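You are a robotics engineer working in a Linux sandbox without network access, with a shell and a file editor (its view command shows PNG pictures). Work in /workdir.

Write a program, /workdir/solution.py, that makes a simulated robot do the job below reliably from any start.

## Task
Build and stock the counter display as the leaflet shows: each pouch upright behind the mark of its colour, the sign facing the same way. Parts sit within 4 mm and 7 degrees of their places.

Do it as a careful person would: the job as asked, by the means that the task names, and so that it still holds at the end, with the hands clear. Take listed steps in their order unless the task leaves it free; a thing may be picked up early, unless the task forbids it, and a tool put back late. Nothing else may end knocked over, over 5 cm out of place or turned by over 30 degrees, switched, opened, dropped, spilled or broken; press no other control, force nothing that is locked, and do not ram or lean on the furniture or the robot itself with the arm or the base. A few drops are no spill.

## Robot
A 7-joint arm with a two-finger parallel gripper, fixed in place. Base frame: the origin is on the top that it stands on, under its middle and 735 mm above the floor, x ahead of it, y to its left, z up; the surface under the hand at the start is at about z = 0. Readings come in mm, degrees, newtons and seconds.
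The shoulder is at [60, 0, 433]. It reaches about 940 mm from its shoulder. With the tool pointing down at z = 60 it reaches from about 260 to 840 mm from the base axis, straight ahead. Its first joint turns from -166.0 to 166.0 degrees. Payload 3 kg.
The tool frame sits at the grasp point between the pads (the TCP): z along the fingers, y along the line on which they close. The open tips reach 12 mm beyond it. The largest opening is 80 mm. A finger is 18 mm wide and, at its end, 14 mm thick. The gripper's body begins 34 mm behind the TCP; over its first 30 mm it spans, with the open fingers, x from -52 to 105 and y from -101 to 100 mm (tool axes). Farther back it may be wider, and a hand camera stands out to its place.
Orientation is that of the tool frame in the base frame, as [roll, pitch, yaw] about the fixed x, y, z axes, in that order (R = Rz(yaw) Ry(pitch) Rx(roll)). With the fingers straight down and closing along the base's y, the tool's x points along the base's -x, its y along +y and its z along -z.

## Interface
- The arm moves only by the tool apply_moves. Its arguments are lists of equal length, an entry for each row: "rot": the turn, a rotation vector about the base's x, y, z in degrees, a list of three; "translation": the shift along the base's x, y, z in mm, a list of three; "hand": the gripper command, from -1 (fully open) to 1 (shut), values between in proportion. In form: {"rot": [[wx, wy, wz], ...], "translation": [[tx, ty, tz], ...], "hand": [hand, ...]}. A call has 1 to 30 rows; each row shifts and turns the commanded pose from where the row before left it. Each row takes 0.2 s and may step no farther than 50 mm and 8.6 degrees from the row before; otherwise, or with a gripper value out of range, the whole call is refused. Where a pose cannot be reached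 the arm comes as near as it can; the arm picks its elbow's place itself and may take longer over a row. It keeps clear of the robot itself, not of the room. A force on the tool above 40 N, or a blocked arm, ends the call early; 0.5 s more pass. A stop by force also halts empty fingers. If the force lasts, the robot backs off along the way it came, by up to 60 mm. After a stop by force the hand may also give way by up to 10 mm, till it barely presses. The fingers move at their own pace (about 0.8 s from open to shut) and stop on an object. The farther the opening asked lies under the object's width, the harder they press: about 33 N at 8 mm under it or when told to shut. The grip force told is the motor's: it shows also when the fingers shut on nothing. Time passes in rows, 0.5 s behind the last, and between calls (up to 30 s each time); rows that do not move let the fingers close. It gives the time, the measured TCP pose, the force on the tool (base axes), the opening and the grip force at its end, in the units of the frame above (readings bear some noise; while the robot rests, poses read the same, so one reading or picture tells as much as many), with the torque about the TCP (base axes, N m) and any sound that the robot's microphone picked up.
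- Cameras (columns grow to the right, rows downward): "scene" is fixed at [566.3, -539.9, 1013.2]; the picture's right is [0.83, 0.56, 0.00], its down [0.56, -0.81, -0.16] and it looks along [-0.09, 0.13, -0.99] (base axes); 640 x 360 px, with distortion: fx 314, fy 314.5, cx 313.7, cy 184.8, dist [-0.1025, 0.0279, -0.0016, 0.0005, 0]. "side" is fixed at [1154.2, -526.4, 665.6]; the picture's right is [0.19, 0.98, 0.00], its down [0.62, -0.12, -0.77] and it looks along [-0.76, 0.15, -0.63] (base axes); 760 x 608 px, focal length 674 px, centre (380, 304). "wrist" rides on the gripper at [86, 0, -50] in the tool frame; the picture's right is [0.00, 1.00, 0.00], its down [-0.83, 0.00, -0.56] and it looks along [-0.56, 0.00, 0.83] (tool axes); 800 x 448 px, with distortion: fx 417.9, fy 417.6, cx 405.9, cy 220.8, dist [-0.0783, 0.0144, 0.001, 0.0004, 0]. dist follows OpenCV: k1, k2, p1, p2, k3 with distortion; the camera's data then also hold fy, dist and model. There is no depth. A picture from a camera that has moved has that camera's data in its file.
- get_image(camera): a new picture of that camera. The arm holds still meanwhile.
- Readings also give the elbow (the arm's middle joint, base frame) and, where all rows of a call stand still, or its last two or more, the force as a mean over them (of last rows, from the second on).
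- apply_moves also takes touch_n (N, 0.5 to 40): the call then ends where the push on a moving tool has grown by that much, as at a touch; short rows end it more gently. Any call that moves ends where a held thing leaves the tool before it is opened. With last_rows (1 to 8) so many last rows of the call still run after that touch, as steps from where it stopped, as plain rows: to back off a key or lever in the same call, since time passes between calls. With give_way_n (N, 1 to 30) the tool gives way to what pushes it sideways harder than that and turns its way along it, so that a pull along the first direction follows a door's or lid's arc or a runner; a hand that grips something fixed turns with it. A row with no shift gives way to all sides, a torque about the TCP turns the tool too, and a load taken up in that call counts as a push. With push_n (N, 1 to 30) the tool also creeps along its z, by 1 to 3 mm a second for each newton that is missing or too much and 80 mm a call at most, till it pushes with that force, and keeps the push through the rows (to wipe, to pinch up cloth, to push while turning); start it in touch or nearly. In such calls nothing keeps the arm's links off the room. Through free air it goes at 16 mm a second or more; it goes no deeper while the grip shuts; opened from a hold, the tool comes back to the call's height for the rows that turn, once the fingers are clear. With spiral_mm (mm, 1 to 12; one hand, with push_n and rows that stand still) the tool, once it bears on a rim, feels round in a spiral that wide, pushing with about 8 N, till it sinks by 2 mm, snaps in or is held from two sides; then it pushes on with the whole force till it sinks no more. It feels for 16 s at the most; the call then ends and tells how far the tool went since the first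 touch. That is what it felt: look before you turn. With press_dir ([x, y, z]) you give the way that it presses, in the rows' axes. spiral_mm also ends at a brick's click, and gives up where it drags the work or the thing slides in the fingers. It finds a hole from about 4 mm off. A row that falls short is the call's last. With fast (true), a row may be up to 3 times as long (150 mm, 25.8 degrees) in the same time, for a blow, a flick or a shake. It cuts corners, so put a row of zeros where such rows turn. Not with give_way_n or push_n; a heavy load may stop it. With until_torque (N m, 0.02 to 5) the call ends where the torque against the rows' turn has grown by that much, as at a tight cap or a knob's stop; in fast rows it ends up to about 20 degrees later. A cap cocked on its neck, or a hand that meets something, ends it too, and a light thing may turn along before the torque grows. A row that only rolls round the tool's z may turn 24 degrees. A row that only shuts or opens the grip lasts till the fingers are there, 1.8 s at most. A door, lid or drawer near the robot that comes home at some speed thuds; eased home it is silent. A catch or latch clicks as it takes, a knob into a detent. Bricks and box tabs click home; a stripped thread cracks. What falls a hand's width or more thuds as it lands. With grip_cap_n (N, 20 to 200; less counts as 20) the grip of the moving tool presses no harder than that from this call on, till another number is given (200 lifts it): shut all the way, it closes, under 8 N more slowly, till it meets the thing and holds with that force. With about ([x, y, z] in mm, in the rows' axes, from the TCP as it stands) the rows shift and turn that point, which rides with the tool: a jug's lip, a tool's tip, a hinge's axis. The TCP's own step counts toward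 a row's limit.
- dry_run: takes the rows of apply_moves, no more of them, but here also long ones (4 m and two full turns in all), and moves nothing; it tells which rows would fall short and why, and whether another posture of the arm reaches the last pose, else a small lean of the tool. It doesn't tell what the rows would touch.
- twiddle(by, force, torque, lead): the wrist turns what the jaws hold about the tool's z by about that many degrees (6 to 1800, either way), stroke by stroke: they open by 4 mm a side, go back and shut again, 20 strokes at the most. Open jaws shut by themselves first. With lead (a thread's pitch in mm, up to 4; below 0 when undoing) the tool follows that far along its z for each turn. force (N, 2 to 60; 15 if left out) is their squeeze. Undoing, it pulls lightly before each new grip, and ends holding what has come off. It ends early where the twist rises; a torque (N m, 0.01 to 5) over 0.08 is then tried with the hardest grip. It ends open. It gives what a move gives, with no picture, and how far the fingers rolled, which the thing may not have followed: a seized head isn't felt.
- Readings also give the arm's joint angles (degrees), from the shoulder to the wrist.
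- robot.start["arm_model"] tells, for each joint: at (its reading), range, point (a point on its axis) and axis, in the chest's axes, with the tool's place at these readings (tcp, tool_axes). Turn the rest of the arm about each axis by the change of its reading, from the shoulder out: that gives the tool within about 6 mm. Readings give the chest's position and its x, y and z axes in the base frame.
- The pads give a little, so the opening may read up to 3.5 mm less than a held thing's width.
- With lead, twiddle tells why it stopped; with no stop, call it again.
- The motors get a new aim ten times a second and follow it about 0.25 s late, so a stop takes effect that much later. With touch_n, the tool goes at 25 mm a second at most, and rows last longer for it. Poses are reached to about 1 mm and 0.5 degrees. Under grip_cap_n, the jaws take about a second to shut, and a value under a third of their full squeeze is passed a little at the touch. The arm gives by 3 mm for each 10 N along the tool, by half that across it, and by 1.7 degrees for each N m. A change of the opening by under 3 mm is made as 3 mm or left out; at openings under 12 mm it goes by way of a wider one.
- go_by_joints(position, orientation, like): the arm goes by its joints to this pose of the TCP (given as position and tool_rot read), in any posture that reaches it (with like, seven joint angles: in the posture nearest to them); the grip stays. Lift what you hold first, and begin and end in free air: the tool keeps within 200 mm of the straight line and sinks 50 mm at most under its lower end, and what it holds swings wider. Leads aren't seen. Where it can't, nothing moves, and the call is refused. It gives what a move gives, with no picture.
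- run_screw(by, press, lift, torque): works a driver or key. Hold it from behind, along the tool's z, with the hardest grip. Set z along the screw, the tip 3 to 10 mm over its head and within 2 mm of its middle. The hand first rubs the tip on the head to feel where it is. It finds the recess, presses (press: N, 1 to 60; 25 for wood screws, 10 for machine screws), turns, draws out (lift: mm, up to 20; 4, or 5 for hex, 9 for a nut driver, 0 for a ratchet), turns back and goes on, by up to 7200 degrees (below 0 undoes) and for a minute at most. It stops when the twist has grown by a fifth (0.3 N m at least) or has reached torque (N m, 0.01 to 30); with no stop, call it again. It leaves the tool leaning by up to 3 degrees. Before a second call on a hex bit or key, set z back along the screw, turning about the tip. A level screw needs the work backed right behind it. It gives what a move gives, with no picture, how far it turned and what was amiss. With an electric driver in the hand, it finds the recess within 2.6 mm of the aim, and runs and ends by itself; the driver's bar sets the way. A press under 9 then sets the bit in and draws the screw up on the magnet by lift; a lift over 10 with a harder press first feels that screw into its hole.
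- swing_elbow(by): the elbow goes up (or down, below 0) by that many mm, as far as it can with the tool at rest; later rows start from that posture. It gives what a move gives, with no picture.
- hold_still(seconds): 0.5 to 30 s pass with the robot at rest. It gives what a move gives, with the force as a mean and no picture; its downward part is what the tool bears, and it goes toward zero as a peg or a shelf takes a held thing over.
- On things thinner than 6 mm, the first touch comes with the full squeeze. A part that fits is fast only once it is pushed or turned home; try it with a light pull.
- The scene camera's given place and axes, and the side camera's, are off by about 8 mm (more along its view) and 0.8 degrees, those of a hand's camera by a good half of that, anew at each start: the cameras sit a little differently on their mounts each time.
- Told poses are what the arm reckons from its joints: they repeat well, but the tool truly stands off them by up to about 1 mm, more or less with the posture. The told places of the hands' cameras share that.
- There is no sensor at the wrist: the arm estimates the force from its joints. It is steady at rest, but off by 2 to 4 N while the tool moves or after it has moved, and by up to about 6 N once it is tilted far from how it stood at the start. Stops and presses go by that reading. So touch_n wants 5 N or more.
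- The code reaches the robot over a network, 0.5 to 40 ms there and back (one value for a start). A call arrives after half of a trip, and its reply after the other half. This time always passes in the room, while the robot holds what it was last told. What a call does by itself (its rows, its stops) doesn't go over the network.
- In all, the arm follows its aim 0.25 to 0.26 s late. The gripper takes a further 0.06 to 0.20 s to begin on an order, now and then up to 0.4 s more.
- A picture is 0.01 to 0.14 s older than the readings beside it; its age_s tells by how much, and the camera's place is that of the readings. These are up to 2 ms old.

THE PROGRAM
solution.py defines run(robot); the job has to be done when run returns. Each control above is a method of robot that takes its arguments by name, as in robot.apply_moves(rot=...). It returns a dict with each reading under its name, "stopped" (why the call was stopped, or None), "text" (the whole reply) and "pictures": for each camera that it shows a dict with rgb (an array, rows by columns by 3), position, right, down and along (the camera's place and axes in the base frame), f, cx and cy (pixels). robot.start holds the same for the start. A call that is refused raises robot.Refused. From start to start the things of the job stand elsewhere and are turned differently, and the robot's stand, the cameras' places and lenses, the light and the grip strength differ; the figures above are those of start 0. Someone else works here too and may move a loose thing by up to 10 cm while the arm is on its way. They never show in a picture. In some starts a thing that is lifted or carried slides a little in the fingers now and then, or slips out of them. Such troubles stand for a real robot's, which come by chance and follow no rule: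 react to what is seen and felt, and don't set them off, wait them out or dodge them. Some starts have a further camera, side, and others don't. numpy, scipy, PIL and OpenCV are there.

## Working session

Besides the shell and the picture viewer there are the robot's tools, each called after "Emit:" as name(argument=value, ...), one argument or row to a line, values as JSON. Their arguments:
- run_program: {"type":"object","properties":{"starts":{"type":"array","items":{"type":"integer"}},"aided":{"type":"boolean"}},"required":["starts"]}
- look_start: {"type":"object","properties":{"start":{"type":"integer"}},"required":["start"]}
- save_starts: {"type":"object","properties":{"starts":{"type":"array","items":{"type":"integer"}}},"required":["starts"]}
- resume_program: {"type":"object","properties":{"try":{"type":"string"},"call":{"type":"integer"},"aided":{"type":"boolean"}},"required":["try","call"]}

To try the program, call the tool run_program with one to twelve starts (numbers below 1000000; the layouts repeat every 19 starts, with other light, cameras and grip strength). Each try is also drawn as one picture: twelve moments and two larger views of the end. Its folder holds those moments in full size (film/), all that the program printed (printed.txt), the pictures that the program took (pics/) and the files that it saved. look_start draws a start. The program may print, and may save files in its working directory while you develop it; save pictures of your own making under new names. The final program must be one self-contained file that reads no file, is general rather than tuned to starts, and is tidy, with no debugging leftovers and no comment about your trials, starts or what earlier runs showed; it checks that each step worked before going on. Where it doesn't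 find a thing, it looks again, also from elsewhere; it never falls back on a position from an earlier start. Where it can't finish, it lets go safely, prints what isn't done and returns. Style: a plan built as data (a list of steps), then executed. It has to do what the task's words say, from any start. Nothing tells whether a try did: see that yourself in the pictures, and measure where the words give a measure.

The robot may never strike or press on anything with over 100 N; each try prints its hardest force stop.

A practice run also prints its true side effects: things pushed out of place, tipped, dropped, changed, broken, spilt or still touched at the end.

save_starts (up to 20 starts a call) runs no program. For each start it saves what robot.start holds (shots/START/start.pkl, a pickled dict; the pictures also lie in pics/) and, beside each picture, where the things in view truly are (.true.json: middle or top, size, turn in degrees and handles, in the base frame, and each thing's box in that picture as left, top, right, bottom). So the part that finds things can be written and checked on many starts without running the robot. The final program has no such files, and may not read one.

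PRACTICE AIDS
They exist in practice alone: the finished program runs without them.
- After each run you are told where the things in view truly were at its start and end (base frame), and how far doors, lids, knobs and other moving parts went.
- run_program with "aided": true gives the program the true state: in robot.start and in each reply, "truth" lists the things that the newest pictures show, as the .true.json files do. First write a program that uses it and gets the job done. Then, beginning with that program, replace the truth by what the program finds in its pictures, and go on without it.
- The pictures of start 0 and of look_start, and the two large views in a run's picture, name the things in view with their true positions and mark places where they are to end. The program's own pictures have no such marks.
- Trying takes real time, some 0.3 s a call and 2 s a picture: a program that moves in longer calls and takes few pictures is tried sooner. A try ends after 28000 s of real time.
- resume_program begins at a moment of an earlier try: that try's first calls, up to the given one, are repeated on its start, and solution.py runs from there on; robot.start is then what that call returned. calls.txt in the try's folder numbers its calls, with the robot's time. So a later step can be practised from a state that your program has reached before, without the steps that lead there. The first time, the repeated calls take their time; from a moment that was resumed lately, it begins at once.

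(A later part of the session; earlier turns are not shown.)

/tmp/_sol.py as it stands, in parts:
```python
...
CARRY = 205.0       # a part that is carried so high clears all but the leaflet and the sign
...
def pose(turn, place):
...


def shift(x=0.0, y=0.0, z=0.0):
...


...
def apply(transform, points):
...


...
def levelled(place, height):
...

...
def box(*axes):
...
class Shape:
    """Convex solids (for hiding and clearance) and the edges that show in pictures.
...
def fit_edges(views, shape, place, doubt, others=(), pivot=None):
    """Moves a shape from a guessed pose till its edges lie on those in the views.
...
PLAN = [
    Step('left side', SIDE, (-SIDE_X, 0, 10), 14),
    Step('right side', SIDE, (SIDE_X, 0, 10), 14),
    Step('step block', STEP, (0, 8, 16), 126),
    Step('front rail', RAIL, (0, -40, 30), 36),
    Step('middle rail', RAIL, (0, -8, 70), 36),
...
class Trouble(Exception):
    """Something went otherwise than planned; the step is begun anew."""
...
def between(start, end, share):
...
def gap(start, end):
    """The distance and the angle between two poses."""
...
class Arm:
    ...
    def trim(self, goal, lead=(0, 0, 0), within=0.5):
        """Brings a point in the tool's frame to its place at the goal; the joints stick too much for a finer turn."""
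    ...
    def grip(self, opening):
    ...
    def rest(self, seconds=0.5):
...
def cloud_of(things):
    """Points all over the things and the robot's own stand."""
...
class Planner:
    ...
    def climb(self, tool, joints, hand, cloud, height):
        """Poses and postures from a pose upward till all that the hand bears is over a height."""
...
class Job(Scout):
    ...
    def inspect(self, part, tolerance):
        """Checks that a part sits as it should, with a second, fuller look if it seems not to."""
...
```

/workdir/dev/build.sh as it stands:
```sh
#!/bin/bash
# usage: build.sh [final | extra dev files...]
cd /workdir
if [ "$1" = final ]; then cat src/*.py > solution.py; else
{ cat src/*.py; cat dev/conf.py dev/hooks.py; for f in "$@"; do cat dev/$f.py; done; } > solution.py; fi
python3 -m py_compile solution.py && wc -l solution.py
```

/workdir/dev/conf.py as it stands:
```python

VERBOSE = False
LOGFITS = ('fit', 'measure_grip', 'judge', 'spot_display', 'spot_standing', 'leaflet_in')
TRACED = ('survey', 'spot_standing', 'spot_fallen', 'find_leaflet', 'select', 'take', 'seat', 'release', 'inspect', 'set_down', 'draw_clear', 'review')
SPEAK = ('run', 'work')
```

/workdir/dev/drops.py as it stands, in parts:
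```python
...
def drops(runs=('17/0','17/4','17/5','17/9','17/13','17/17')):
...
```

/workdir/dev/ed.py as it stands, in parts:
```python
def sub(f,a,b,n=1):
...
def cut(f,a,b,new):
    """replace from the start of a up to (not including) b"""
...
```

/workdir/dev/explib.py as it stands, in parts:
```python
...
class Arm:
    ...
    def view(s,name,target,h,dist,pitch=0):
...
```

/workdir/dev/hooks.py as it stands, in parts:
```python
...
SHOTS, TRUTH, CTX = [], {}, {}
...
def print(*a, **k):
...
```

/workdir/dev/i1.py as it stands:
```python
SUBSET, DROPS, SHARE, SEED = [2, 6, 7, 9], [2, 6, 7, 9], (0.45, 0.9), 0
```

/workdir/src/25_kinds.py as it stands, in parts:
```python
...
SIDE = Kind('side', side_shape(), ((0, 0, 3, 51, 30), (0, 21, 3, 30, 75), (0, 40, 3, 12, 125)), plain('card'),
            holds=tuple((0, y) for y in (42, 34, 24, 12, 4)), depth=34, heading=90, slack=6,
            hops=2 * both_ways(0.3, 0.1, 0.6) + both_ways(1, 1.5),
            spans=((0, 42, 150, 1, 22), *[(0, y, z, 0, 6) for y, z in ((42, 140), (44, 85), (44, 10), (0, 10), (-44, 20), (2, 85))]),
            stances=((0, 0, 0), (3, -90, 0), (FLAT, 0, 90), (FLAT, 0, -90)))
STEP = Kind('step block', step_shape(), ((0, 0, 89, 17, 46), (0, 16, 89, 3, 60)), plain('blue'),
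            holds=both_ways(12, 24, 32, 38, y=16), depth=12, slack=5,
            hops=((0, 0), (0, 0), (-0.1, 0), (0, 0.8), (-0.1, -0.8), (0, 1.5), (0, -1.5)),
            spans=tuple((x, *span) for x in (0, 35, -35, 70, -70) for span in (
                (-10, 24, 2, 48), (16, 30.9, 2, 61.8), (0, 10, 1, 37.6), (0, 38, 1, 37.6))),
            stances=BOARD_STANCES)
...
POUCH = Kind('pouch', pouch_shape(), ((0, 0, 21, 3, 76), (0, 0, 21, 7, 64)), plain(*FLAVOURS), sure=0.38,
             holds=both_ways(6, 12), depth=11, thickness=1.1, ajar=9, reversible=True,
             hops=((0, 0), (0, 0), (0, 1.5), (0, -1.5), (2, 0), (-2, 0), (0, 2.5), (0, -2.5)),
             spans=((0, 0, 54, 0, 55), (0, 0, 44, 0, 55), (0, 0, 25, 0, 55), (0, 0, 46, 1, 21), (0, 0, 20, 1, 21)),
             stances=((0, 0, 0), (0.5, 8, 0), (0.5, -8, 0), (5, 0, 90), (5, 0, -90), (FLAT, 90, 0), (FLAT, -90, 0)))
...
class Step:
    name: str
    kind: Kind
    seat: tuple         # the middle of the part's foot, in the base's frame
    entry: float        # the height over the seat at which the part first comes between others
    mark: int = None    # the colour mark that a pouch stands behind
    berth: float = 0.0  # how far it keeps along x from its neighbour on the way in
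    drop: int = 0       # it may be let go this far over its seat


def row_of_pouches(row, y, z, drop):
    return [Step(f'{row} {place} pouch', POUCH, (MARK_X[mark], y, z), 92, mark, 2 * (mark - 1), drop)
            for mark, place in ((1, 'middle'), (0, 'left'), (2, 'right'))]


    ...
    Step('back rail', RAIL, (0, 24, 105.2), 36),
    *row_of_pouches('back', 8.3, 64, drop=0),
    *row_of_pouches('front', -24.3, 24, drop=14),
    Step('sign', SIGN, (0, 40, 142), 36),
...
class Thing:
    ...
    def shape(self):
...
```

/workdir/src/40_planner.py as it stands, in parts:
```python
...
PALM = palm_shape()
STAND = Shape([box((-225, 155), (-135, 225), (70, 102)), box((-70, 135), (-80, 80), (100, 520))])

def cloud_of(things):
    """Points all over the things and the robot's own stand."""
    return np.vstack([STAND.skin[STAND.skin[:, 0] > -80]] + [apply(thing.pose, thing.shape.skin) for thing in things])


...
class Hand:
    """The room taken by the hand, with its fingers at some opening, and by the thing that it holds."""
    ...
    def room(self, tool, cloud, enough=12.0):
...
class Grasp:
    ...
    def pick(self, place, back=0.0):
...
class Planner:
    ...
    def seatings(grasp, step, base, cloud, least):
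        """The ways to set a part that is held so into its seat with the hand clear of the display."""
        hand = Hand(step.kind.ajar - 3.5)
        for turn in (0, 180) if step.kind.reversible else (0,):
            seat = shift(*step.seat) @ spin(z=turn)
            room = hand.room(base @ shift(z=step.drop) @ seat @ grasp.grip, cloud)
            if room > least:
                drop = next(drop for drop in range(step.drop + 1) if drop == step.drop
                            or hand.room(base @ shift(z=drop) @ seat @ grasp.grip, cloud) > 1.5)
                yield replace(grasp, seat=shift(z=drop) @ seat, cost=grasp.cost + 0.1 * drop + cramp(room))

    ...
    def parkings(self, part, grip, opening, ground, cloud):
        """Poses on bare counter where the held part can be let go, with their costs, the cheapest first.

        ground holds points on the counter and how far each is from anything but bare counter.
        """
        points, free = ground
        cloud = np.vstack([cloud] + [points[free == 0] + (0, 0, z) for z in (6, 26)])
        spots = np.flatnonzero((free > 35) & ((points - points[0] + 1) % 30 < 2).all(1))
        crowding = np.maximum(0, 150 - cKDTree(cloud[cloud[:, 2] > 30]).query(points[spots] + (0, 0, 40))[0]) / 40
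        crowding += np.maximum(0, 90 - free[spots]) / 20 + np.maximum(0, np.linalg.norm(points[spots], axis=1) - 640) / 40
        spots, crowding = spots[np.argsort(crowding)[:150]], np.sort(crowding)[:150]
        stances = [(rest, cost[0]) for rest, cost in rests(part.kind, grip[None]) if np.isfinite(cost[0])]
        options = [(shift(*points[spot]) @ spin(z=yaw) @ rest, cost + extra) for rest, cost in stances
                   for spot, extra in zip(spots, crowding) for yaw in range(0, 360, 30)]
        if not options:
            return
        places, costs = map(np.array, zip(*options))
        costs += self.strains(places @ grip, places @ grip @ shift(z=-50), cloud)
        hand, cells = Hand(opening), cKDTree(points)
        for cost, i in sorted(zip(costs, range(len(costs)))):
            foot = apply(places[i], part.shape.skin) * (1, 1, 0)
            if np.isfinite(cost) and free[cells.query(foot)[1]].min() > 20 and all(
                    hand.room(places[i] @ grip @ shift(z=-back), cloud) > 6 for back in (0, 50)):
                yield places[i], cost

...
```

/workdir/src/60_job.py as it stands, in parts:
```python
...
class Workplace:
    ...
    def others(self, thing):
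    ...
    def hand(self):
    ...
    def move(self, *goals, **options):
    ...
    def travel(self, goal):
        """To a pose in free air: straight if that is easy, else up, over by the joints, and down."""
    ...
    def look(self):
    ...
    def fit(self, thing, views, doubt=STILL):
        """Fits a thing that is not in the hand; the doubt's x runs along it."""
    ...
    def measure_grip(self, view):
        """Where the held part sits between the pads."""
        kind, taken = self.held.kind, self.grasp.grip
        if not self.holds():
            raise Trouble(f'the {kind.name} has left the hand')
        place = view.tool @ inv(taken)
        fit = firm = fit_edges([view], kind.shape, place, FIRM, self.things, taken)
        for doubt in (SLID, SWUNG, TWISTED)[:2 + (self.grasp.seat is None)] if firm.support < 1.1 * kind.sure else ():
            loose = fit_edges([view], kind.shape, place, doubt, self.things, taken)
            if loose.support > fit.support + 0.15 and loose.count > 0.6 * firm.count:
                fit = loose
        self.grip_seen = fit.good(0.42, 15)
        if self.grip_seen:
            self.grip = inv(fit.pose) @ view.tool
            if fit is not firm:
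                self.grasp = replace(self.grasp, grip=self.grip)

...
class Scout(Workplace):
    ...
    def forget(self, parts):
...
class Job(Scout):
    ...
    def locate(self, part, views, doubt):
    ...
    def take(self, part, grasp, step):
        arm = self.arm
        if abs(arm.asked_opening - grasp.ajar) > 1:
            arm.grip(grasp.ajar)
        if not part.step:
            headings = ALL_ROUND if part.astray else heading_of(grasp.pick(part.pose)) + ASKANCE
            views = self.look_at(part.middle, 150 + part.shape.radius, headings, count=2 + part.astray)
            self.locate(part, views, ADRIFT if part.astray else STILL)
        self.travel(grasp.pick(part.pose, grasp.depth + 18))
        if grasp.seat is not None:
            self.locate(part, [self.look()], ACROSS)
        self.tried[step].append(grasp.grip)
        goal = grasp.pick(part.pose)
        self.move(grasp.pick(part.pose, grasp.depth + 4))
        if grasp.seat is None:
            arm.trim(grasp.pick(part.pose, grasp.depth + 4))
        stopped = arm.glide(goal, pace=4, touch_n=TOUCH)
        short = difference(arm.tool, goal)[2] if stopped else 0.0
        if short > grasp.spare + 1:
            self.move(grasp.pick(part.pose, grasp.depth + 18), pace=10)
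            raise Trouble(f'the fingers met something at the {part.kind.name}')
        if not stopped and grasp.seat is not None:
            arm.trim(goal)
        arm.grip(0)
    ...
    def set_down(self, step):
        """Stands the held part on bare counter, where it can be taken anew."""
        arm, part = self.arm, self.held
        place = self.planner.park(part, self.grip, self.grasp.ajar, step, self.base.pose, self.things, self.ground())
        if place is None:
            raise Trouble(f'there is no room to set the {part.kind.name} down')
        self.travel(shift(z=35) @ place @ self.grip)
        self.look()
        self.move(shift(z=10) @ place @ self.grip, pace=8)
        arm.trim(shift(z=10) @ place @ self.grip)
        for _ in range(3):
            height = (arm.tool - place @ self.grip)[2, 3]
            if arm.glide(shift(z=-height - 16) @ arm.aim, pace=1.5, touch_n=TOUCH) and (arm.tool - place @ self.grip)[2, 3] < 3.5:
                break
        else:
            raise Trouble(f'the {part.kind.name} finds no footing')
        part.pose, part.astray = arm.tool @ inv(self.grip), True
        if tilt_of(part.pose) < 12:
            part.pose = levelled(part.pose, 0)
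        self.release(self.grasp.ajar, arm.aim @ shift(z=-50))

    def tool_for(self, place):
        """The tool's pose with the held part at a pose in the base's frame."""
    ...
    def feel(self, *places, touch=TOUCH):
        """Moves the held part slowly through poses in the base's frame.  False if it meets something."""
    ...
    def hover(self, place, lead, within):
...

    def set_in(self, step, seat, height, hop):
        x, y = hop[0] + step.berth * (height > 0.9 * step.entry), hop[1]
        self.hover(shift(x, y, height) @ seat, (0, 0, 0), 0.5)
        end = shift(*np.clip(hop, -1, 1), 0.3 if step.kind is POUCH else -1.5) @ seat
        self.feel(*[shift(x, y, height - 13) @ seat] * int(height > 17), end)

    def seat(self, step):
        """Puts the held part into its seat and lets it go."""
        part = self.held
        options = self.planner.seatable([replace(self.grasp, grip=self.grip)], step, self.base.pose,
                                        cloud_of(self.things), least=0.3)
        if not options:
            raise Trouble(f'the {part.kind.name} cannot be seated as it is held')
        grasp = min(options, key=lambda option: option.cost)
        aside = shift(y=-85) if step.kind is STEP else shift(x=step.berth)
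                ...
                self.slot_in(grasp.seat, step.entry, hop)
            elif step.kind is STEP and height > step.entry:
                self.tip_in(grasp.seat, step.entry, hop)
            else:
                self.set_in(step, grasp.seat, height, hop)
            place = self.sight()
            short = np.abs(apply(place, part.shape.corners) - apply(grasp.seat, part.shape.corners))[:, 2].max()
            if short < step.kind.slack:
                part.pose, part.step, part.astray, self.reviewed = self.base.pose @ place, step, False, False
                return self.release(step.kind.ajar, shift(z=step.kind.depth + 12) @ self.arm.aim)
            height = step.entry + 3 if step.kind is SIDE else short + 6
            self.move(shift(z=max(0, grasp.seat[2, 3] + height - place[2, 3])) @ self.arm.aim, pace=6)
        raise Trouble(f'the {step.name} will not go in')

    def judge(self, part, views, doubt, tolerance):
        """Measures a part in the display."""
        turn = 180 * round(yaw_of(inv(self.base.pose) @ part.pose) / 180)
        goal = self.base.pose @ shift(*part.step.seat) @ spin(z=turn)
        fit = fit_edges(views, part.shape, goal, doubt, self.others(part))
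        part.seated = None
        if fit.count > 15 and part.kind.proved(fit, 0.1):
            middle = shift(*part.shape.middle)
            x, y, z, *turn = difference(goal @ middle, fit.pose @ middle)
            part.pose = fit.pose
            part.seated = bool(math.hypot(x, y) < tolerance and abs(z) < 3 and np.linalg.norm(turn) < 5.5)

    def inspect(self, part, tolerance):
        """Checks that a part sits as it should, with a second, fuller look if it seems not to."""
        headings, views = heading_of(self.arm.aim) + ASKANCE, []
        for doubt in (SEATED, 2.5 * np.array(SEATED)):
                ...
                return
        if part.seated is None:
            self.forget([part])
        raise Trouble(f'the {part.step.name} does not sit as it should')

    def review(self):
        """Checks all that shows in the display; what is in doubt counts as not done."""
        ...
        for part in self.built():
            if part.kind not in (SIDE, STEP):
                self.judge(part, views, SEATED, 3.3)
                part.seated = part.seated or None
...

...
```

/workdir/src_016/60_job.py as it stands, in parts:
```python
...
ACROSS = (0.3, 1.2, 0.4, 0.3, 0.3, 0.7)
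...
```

View /tmp/v.png

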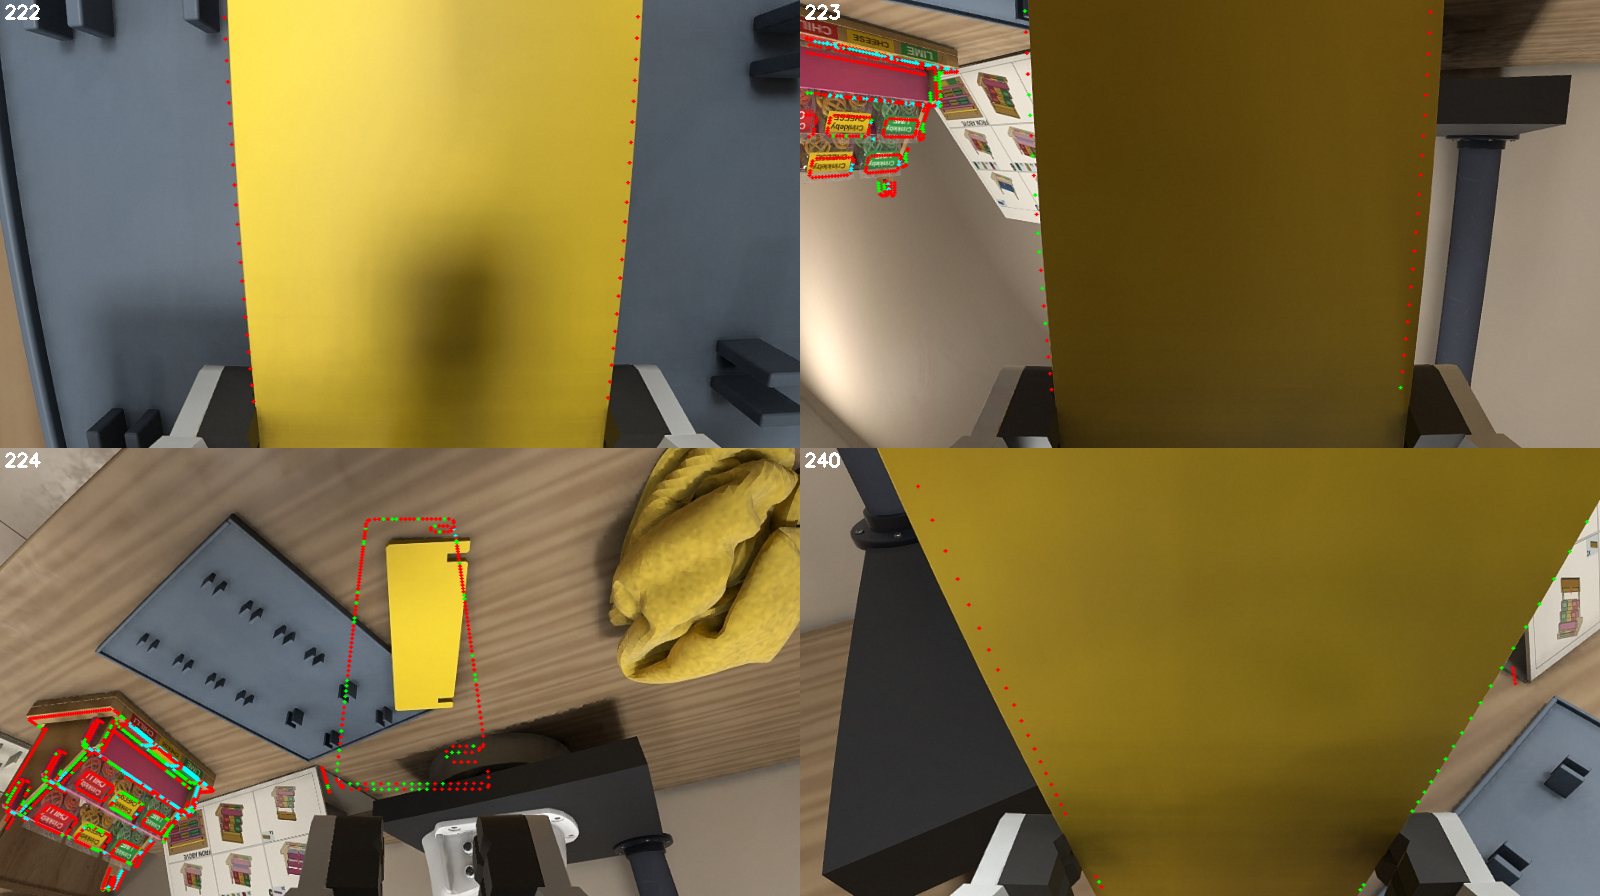

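```bash
cd /workdir; cat > /tmp/e.py <<'E'
import sys; sys.path.insert(0,'/workdir/dev')
from ed import *
K,P,J='25_kinds','40_planner','60_job'
import inspect; print(inspect.getsource(sub))
E
python3 /tmp/e.py; cat src/50_finding.py src/55_astray.py
```

```text
def sub(f,a,b,n=1):
    f='/workdir/src/'+f if '/' not in f else f
    s=open(f).read(); assert s.count(a)>=1,(f,a); assert n==0 or s.count(a)==1,('many',f,a); open(f,'w').write(s.replace(a,b))



# ---------------------------------------------------------------- finding things by their colours

@lru_cache(maxsize=None)
def stencils(patch, cell):
    """For each turn, weights on the grid that add up a patch and take away a ring round it."""
    x, y, length, width, _ = patch
    reach = cell * math.ceil((math.hypot(abs(x) + length, abs(y) + width) + 16) / cell)
    cells = np.arange(-reach, reach + 1, cell)
    grid = np.stack(np.meshgrid(cells, cells, [0.0]), -1)[:, :, 0]
    result = []
    for yaw in range(0, 360, cell):
        local = apply(spin(z=-yaw), grid)
        outside = np.maximum(np.abs(local[..., 0] - x) - length, np.abs(local[..., 1] - y) - width)
        core, ring = np.clip(0.5 - outside / cell, 0, 1), np.clip(2 - np.abs(outside - 10) / cell, 0, 1)
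        result.append((core / core.sum() - ring / ring.sum()).astype(np.float32))
    return result


def plane_grid(centre, radius, cell, height=0.0):
    cells = np.arange(-radius, radius + 1, cell)
    return np.stack(np.meshgrid(cells + centre[0], cells + centre[1], [height]), -1)[:, :, 0]


def coloured(views, colour, grid, others=()):
    """For each view, how well each point of a grid shows a colour (0 if it is hidden), and whether it is in sight."""
    seen = np.array([view.open_to(grid.reshape(-1, 3), None, others).reshape(grid.shape[:2]) for view in views])
    return np.array([sample(view.likeness(colour), view.project(grid)).clip(0) for view in views]) * seen, seen


def guesses(views, kind, centre, radius, cell, others=()):
    """Upright things whose coloured patches show at the same place in all the views: (score, thing), best first."""
    grid = plane_grid(centre, radius, cell, kind.floor)

    @lru_cache(maxsize=None)
    def response(patch, colour):
        values, seen = coloured(views, colour, grid + (0, 0, patch[4]), others)
        plane = np.exp((np.log(values + 0.08) * seen).sum(0) / seen.sum(0).clip(1)) * (seen.sum(0) >= min(2, len(views)))
        return np.array([cv2.filter2D(plane.astype(np.float32), -1, stencil) for stencil in stencils(patch, cell)])

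    found = []
    for colours in kind.colourings:
        scores = np.mean([response(patch, colour) for patch, colour in zip(kind.patches, colours)], 0)
        scores = scores[:180 // cell] if kind.reversible else scores
        for _ in range(10):
            turn, row, column = np.unravel_index(scores.argmax(), scores.shape)
            if scores[turn, row, column] < 0.15:
                break
            found.append((scores[turn, row, column], Thing(kind, shift(*grid[row, column]) @ spin(z=cell * turn), colours)))
            near = (turn + np.arange(-60 // cell, 60 // cell + 1)) % len(scores)
            spot = np.abs(apply(inv(found[-1][1].pose), grid)[..., :2] - kind.shape.middle[:2]) < kind.shape.half[:2] + 12
            scores[(near[:, None], *np.nonzero(spot.all(2)))] = 0
    return sorted(found, key=lambda guess: -guess[0])


def facing(views, sign, others):
    """The sign's pose with its print on its front, or None if neither face shows enough."""
    votes = []
    for view in views:
        slant = unit(view.eye[:3, 3] - sign.middle) @ sign.pose[:3, 1]
        points = apply(sign.pose, box(np.arange(-90, 90, 1.5), (math.copysign(3, slant),), np.arange(38, 60, 1.5)))
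        points = points[view.open_to(points, None, others)]
        if abs(slant) > 0.18 and len(points) > 1000:
            red, green, _ = sample(view.smooth, view.project(points)[None])[0].clip(0).T + 8
            printed = np.ptp(np.percentile(np.log(green / red), (10, 90))) > 0.12
            votes.append(-slant if printed else slant)
    return sign.pose @ spin(z=0 if sum(votes) > 0 else 180) if votes else None


def identify(views, kind, centre, known, wanted):
    """The standing parts of a kind, other than the known ones, whose colours and edges the views show."""
    fits = []
    inside = [guess for guess in guesses(views, kind, centre, 300, 3, known) if math.dist(guess[1].middle, centre) < 250]
    for score, guess in inside[:wanted + 12]:
        if not any(guess.overlaps(other) for other in known):
            fit = fit_edges(views, kind.shape, guess.pose, (4, 4, 0.6, 0.3, 0.3, 3), known, kind.axes)
            if fit.good(kind.sure - 0.1):
                fits.append((fit.support + fit.ends + score, replace(guess, pose=fit.pose)))
    found = []
    for _, thing in sorted(fits, key=lambda fit: -fit[0]):
        if len(found) < wanted and not any(thing.overlaps(other) for other in known + found):
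            found.append(thing)
    return found


def leaflet_in(views, centre, known):
    """The leaflet faces the work: printed paper in nearly all views, with the counter showing round its foot."""
    @lru_cache(maxsize=None)
    def shown(colour, height, quantile):
        values, seen = coloured(views, colour, plane_grid(centre, 700, 10, height))
        rank = np.rint((seen.sum(0) - 1).clip(0) * quantile).astype(int)
        return np.where(seen.any(0), np.take_along_axis(np.sort(values + 2 * ~seen, 0), rank[None], 0)[0], 0.1)

    across = np.linspace(-200, 200, 21)
    tests = [('counter', 0, 0.85, box(across, (-14,), (0,)))]
    tests += [('counter', 0, 0.85, box((x, 1.08 * x), (-5, 10, 25), (0,))) for x in (-222, 222)]
    tests += [('paper', z, 0.3, box(across, (0.7 * z,), (0,))) for z in (6, 45, 90)]
    tests += [('pink', z, 0.6, box(across, (0.7 * z,), (0,))) for z in (45, 125)]
    bearings, distances, turns = box(np.arange(0, 360, 2.5), range(130, 400, 10), range(-39, 40, 3)).T
    poses = shift(*centre[:2]) @ nudges(5, bearings) @ nudges(1, distances) @ nudges(5, turns)
    scores = 0
    for *test, points in tests:
        columns, rows = np.rint((apply(poses, points) - centre)[..., :2] / 10 + 70).astype(int).T
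        scores = scores + np.log(0.03 + shown(*test)[rows, columns].mean(0))
    fit = fit_edges(views, leaflet_shape(0), poses[scores.argmax()], (20, 7, 0.5, 0.5, 0.5, 3), known, np.eye(4))
    return Thing(LEAFLET, fit.pose) if scores.max() > -7.5 and fit.good(0.45) else None


def next_lead(hints, visited):
    """The place most worth a look, from hints (worth, place) and the places looked at already."""
    worth, places = (np.array(column, float) for column in zip(*hints))
    for place in visited:
        worth *= 1 - 0.8 * np.exp(-(np.linalg.norm((places - place)[:, :2], axis=1) / 150) ** 2)
    near = np.linalg.norm(places - places[worth.argmax()], axis=1) < 200
    return np.average(places[near], axis=0, weights=worth[near] ** 3)


def ring(centre, radius):
    return [centre + apply(spin(z=angle), (radius, 0, 0)) for angle in range(0, 360, 60)]


def counter_tint(views, base):
    """The colour of the counter's top, from just round the base."""
    points = apply(base.pose, np.vstack([np.linspace(*side, 25) for side in outline(box((-130, 130), (-80, 80), (0,))[[0, 1, 3, 2]])]))
    tints = [sample(view.tint, view.project(points)[None])[0, view.open_to(points, None, [base])] for view in views]
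    return np.median(np.vstack(tints), axis=0)


# ---------------------------------------------------------------- finding parts that have fallen


@lru_cache(maxsize=None)
def facets(kind):
    """Points spread evenly over what is coloured of a part, and the normals there.  A label counts most."""
    corners = np.vstack([kind.shape.points, box((-20, 20), (-5, 5), (7,))]) if kind is POUCH else kind.shape.hull
    hull = ConvexHull(corners)
    triangles = corners[hull.simplices]
    areas = np.linalg.norm(np.cross(triangles[:, 1] - triangles[:, 0], triangles[:, 2] - triangles[:, 0]), axis=1)
    chosen = np.searchsorted(np.cumsum(areas) / areas.sum(), (np.arange(160) + 0.5) / 160)
    points = (np.random.default_rng(0).dirichlet(np.ones(3), len(chosen))[:, :, None] * triangles[chosen]).sum(1)
    weights = np.where(points[:, 2] > 61, 2.5, 0.7) if kind is POUCH else np.ones(len(points))
    return points, hull.equations[chosen, :3] * weights[:, None]


def distinct(kind, poses, count):
    """The first poses that put a part elsewhere than those before them."""
    marks = apply(poses, kind.shape.middle + box(*zip(-kind.shape.half, kind.shape.half)))
    chosen, left = [], np.ones(len(poses), bool)
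    while left.any() and len(chosen) < count:
        chosen.append(left.argmax())
        left &= np.linalg.norm(marks[:, :, None] - marks[chosen[-1]], axis=3).min(2).mean(1) > 9
    return poses[chosen]


class Evidence:
    """Where the views show a part's colour that no known thing accounts for."""

    def __init__(self, views, kind, colour, known):
        self.kind, self.random, self.layers = kind, np.random.default_rng(0), []
        for view in views:
            alike = np.isfinite(view.depths([part for thing in known for part in thing.showing(colour)]))
            gains = np.interp(cv2.GaussianBlur(view.likeness(colour), (0, 0), 1.5), (0, 0.3, 0.9), (-1, 0, 1))
            explained = cv2.dilate(alike.astype(np.uint8), np.ones((7, 7))) > 0
            self.layers.append((view, np.where(explained, np.minimum(gains, 0.2), gains), view.depths(known)))

    def at(self, points):
        """For each view, from 1 where a point has that colour to -1 where it has not."""
        for view, gains, depths in self.layers:
            pixels = view.project(points)
            columns, rows = np.moveaxis(np.clip(np.rint(pixels), 0, view.size - 1).astype(int), -1, 0)
            shown = view.contains(pixels) & ((points - view.eye[:3, 3]) @ view.eye[:3, 2] < depths[rows, columns] + 5)
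            yield view, np.where(shown, gains[rows, columns], -0.1)

    def sunk(self, poses):
        return -apply(poses, self.kind.shape.hull)[..., 2].min(1).clip(max=0)

    def score(self, poses):
        """How much of that colour the part covers in each pose, less what else it covers."""
        points, normals = facets(self.kind)
        points, total = apply(poses, points), 0
        for view, gains in self.at(points):
            sights = view.eye[:3, 3] - points.mean(1)
            sights = np.einsum('nij,ni->nj', poses[:, :3, :3], sights / np.linalg.norm(sights, axis=1, keepdims=True))
            total = total + (gains * (sights @ normals.T).clip(0)).mean(1)
        return 4 * total / len(self.layers) - 0.03 * self.sunk(poses)

    def scatter(self, seeds, count=9000):
        """Poses near those in which a part may rest, each with some point of it on a seed; the best first."""
        random = self.random
        poses = nudge(random.normal(size=(count, 6)) * (0, 0, 0, 15, 15, 0)) @ nudges(5, random.uniform(0, 360, count))
        poses = poses @ random.choice(STANCES, count)
        anchors = np.einsum('nij,nj->ni', poses[:, :3, :3], random.choice(facets(self.kind)[0], count))
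        poses[:, :3, 3] = random.choice(seeds, count) - anchors
        poses[:, 2, 3] += self.sunk(poses)
        return poses[np.argsort(-self.score(poses))]

    def improve(self, poses, sizes):
        """Lets each pose climb by random steps of these sizes; the best first."""
        middle, rows = shift(*self.kind.shape.middle), np.arange(len(poses))
        for size in sizes:
            shape = (len(poses), 1500 // len(poses), 6)
            steps = size * self.random.normal(size=shape) * self.random.uniform(0, 1.2, shape)
            steps[:, 0] = 0
            trials = poses[:, None] @ middle @ nudge(steps.reshape(-1, 6)).reshape(*shape[:2], 4, 4) @ inv(middle)
            poses = trials[rows, self.score(trials.reshape(-1, 4, 4)).reshape(shape[:2]).argmax(1)]
        return poses[np.argsort(-self.score(poses))]


def find_astray(views, kind, colour, centre, known):
    """The fit of a part at any height and tilt, from its colour and its edges, or None."""
    evidence = Evidence(views, kind, colour, known)
    grid = box(*[np.arange(middle - 280, middle + 281, 8) for middle in centre[:2]], np.arange(4, 200, 8))
    seeds = grid[np.mean([gains for _, gains in evidence.at(grid)], 0) > 0.25]
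    if len(seeds) < 5:
        return None
    poses = evidence.improve(distinct(kind, evidence.scatter(seeds), 50), (10, 8, 6))
    poses = evidence.improve(distinct(kind, poses, 14), (5, 4, 3))
    lengthwise = shift(*kind.shape.middle) @ spin(y=90 * (kind.shape.half.argmax() == 2))
    rolls = [lengthwise @ spin(z=end) @ spin(x=roll) @ inv(lengthwise) for end in (0, 180) for roll in range(0, 360, 90)]
    poses = evidence.improve(np.array([place @ roll for place in distinct(kind, poses, 3) for roll in rolls]), (7, 5, 4, 3, 2, 1.5))
    scores, fits = evidence.score(poses), []
    if scores[0] < 0.12:
        return None
    starts = poses[scores > 0.6 * scores[0]][:10]
    for doubt in (4, 8, 12, 6):
        for place in starts:
            fit = fit_edges(views, kind.shape, place, (doubt,) * 3 + (2 + doubt / 2,) * 3, known)
            fit = fit_edges(views, kind.shape, fit.pose, ADRIFT, known)
            if fit.count < 40 or any(Thing(kind, fit.pose).pierces(other) for other in known):
                fit.support = 0.0
            fits.append((fit.support + 0.2 * evidence.score(fit.pose[None])[0] / scores[0], fit))
        leaders = [fit for _, fit in sorted(fits, key=lambda fit: -fit[0])[:3]]
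        if leaders[0].support > 0.8:
            break
        starts = [*poses[:3], *[fit.pose for fit in leaders], *[laid(kind, fit.pose) for fit in leaders]]
    return leaders[0] if leaders[0].support > kind.sure + 0.04 else None
```

```bash
cd /workdir; cat > /tmp/e.py <<'E'
import sys; sys.path.insert(0,'/workdir/dev')
from ed import *
K,P,J='25_kinds.py','40_planner.py','60_job.py'
sub(K,"    drop: int = 0       # it may be let go this far over its seat","    drops: range = range(1)     # how far over its seat it may be let go")
sub(K,"def row_of_pouches(row, y, z, drop):","def row_of_pouches(row, y, z, drops):")
sub(K,"2 * (mark - 1), drop)","2 * (mark - 1), drops)")
sub(K,"64, drop=0)","64, drops=range(2, 3))")
sub(K,"24, drop=14)","24, drops=range(2, 15))")
sub(P,"""            room = hand.room(base @ shift(z=step.drop) @ seat @ grasp.grip, cloud)
            if room > least:
                drop = next(drop for drop in range(step.drop + 1) if drop == step.drop
                            or""","""            room = hand.room(base @ shift(z=step.drops[-1]) @ seat @ grasp.grip, cloud)
            if room > least:
                drop = next(drop for drop in step.drops if drop == step.drops[-1]
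                            or""")
sub(P,"STAND = Shape([box((-225, 155), (-135, 225), (70, 102)), box((-70, 135), (-80, 80), (100, 520))])",
      "STAND = Shape([box((-235, 165), (-145, 235), (62, 112)), box((-80, 140), (-90, 90), (100, 520))], spacing=10)")
sub(P,"[STAND.skin[STAND.skin[:, 0] > -80]]","[STAND.skin]")
sub(P,"""        hand, cells = Hand(opening), cKDTree(points)
""","""        hand, cells = Hand(opening), cKDTree(points)
        fall = places[:, :3, part.shape.half.argmin()] * apply(places, part.shape.hull)[..., 2].max(1, keepdims=True)
        for share in (-0.9, -0.6, -0.3, 0.3, 0.6, 0.9):
            costs += free[cells.query((places[:, :3, 3] + share * fall) * (1, 1, 0))[1]] == 0
""")
sub(P,"""        ground holds points on the counter and how far each is from anything but bare counter.
""","""        There should be room for it to topple, too.  ground holds points on the counter and how far each is from
        anything but bare counter.
""")
sub(J,"""        \"\"\"Where the held part sits between the pads.\"\"\"""","""        \"\"\"Where the held part sits between the pads.  A pouch shows too little for any but a large change.\"\"\"""")
sub(J,"""        if self.grip_seen:
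            self.grip""","""        if self.grip_seen and (kind is not POUCH or np.linalg.norm(gap(fit.pose @ taken, view.tool)) > 8):
            self.grip""")
sub(J,"""        self.travel(grasp.pick(part.pose, grasp.depth + 18))
        if grasp.seat is not None:
            self.locate(part, [self.look()], ACROSS)
        self.tried[step].append(grasp.grip)
""","""        self.tried[step].append(grasp.grip)
        self.travel(grasp.pick(part.pose, grasp.depth + 18))
        if grasp.seat is not None:
            self.locate(part, [self.look()], ACROSS)
""")
sub(J,"""        part.pose, part.astray = arm.tool @ inv(self.grip), True
""","""        part.pose, part.astray = arm.tool @ inv(self.grip), True
        self.move(shift(z=1.5) @ arm.aim)
""")
cut(J,"    def set_in(self","    def seat(self",'''    def set_in(self, step, seat, height, hop):
        """Straight down.  No notch guides a pouch, so it is lined up once more while it still hangs free."""
        x, y = hop[0] + step.berth * (height > 0.9 * step.entry), hop[1]
        self.hover(shift(x, y, height) @ seat, (0, 0, 0), 0.5)
        end = shift(*np.clip(hop, -1, 1), 0 if step.kind is POUCH else -1.5) @ seat
        free = self.feel(*[shift(x, y, height - 13) @ seat] * int(height > 17), end)
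        over = 0 if free else (self.arm.tool - self.tool_for(seat))[2, 3] + 2
        if step.kind is POUCH and over < step.kind.slack:
            self.arm.trim(self.tool_for(shift(z=over) @ seat), apply(inv(self.grip), POUCH.shape.middle))

''')
sub(J,"""                part.pose, part.step, part.astray, self.reviewed = self.base.pose @ place, step, False, False
""","""                part.pose = levelled(self.base.pose @ place, self.base.pose[2, 3] + step.seat[2])
                part.step, part.astray, self.reviewed = step, False, False
""")
sub(J,"fit = fit_edges(views, part.shape, goal, doubt, self.others(part))","fit = fit_edges(views, part.shape, part.pose, doubt, self.others(part))")
sub(J,"""        if part.seated is None:
            self.forget([part])
        raise Trouble(f'the {part.step.name} does not sit as it should')
""","""        if part.seated is None:
            self.forget([part])
            raise Trouble(f'the {part.step.name} is not to be seen in its place')
        print(f'Setback: the {part.step.name} does not sit as it should')
""")
sub(J,"""            if part.kind not in (SIDE, STEP):
                self.judge""","""            if part.seated and part.kind not in (SIDE, STEP):
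                self.judge""")
E
python3 /tmp/e.py; sed -i "s/SPEAK = .*/SPEAK = ('run', 'work', 'inspect')/" dev/conf.py; dev/build.sh; python3 - <<'E'
import sys; sys.path.insert(0,'/workdir/dev')
from lib import *
print(len(STAND.skin))
E
```

```text
2140 solution.py
7965
```

```bash
cd /workdir; cat > dev/inject.py <<'E'


_run0, _seat0, _undone0 = run, Job.seat, Job.undone


def _seat(self, step):
    todo = CTX.setdefault('drops', None)
    if todo is None:
        CTX['rng'] = np.random.default_rng(int(abs(self.base.pose[0, 3])) // 5 + SEED)
        pool = SUBSET or range(13)
        todo = CTX['drops'] = [PLAN[i] for i in (DROPS if not isinstance(DROPS, int) else CTX['rng'].choice(pool, DROPS, replace=False))]
    if step in todo:
        todo.remove(step)
        rng = CTX['rng']
        low = rng.random() < LOW
        path = self.planner.climb(self.arm.aim, self.arm.joints, self.hand(), cloud_of(self.things), rng.uniform(50, 200) if low else CARRY)
        self.move(*[tool for tool, _ in path[1:]])
        if not low:
            goal = self.tool_for(shift(z=CARRY - step.seat[2]) @ self.grasp.seat)
            goal[2, 3] = max(goal[2, 3], self.arm.aim[2, 3])
            self.travel(between(self.arm.aim, goal, rng.uniform(*SHARE)))
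        self.arm.grip(40); self.arm.rest(2); self.arm.grip(0)
        raise Trouble('injected ' + step.name + ' low' * low)
    _seat0(self, step)


Job.seat = _seat
Job.undone = lambda self: [s for s in _undone0(self) if SUBSET is None or PLAN.index(s) in SUBSET]
E
echo "SUBSET, DROPS, SHARE, SEED, LOW = [0, 1, 3, 12], [1, 3, 12], (0.0, 0.8), 0, 0.4" > dev/i1.py; dev/build.sh i1 inject
```

```text
2169 solution.py
```

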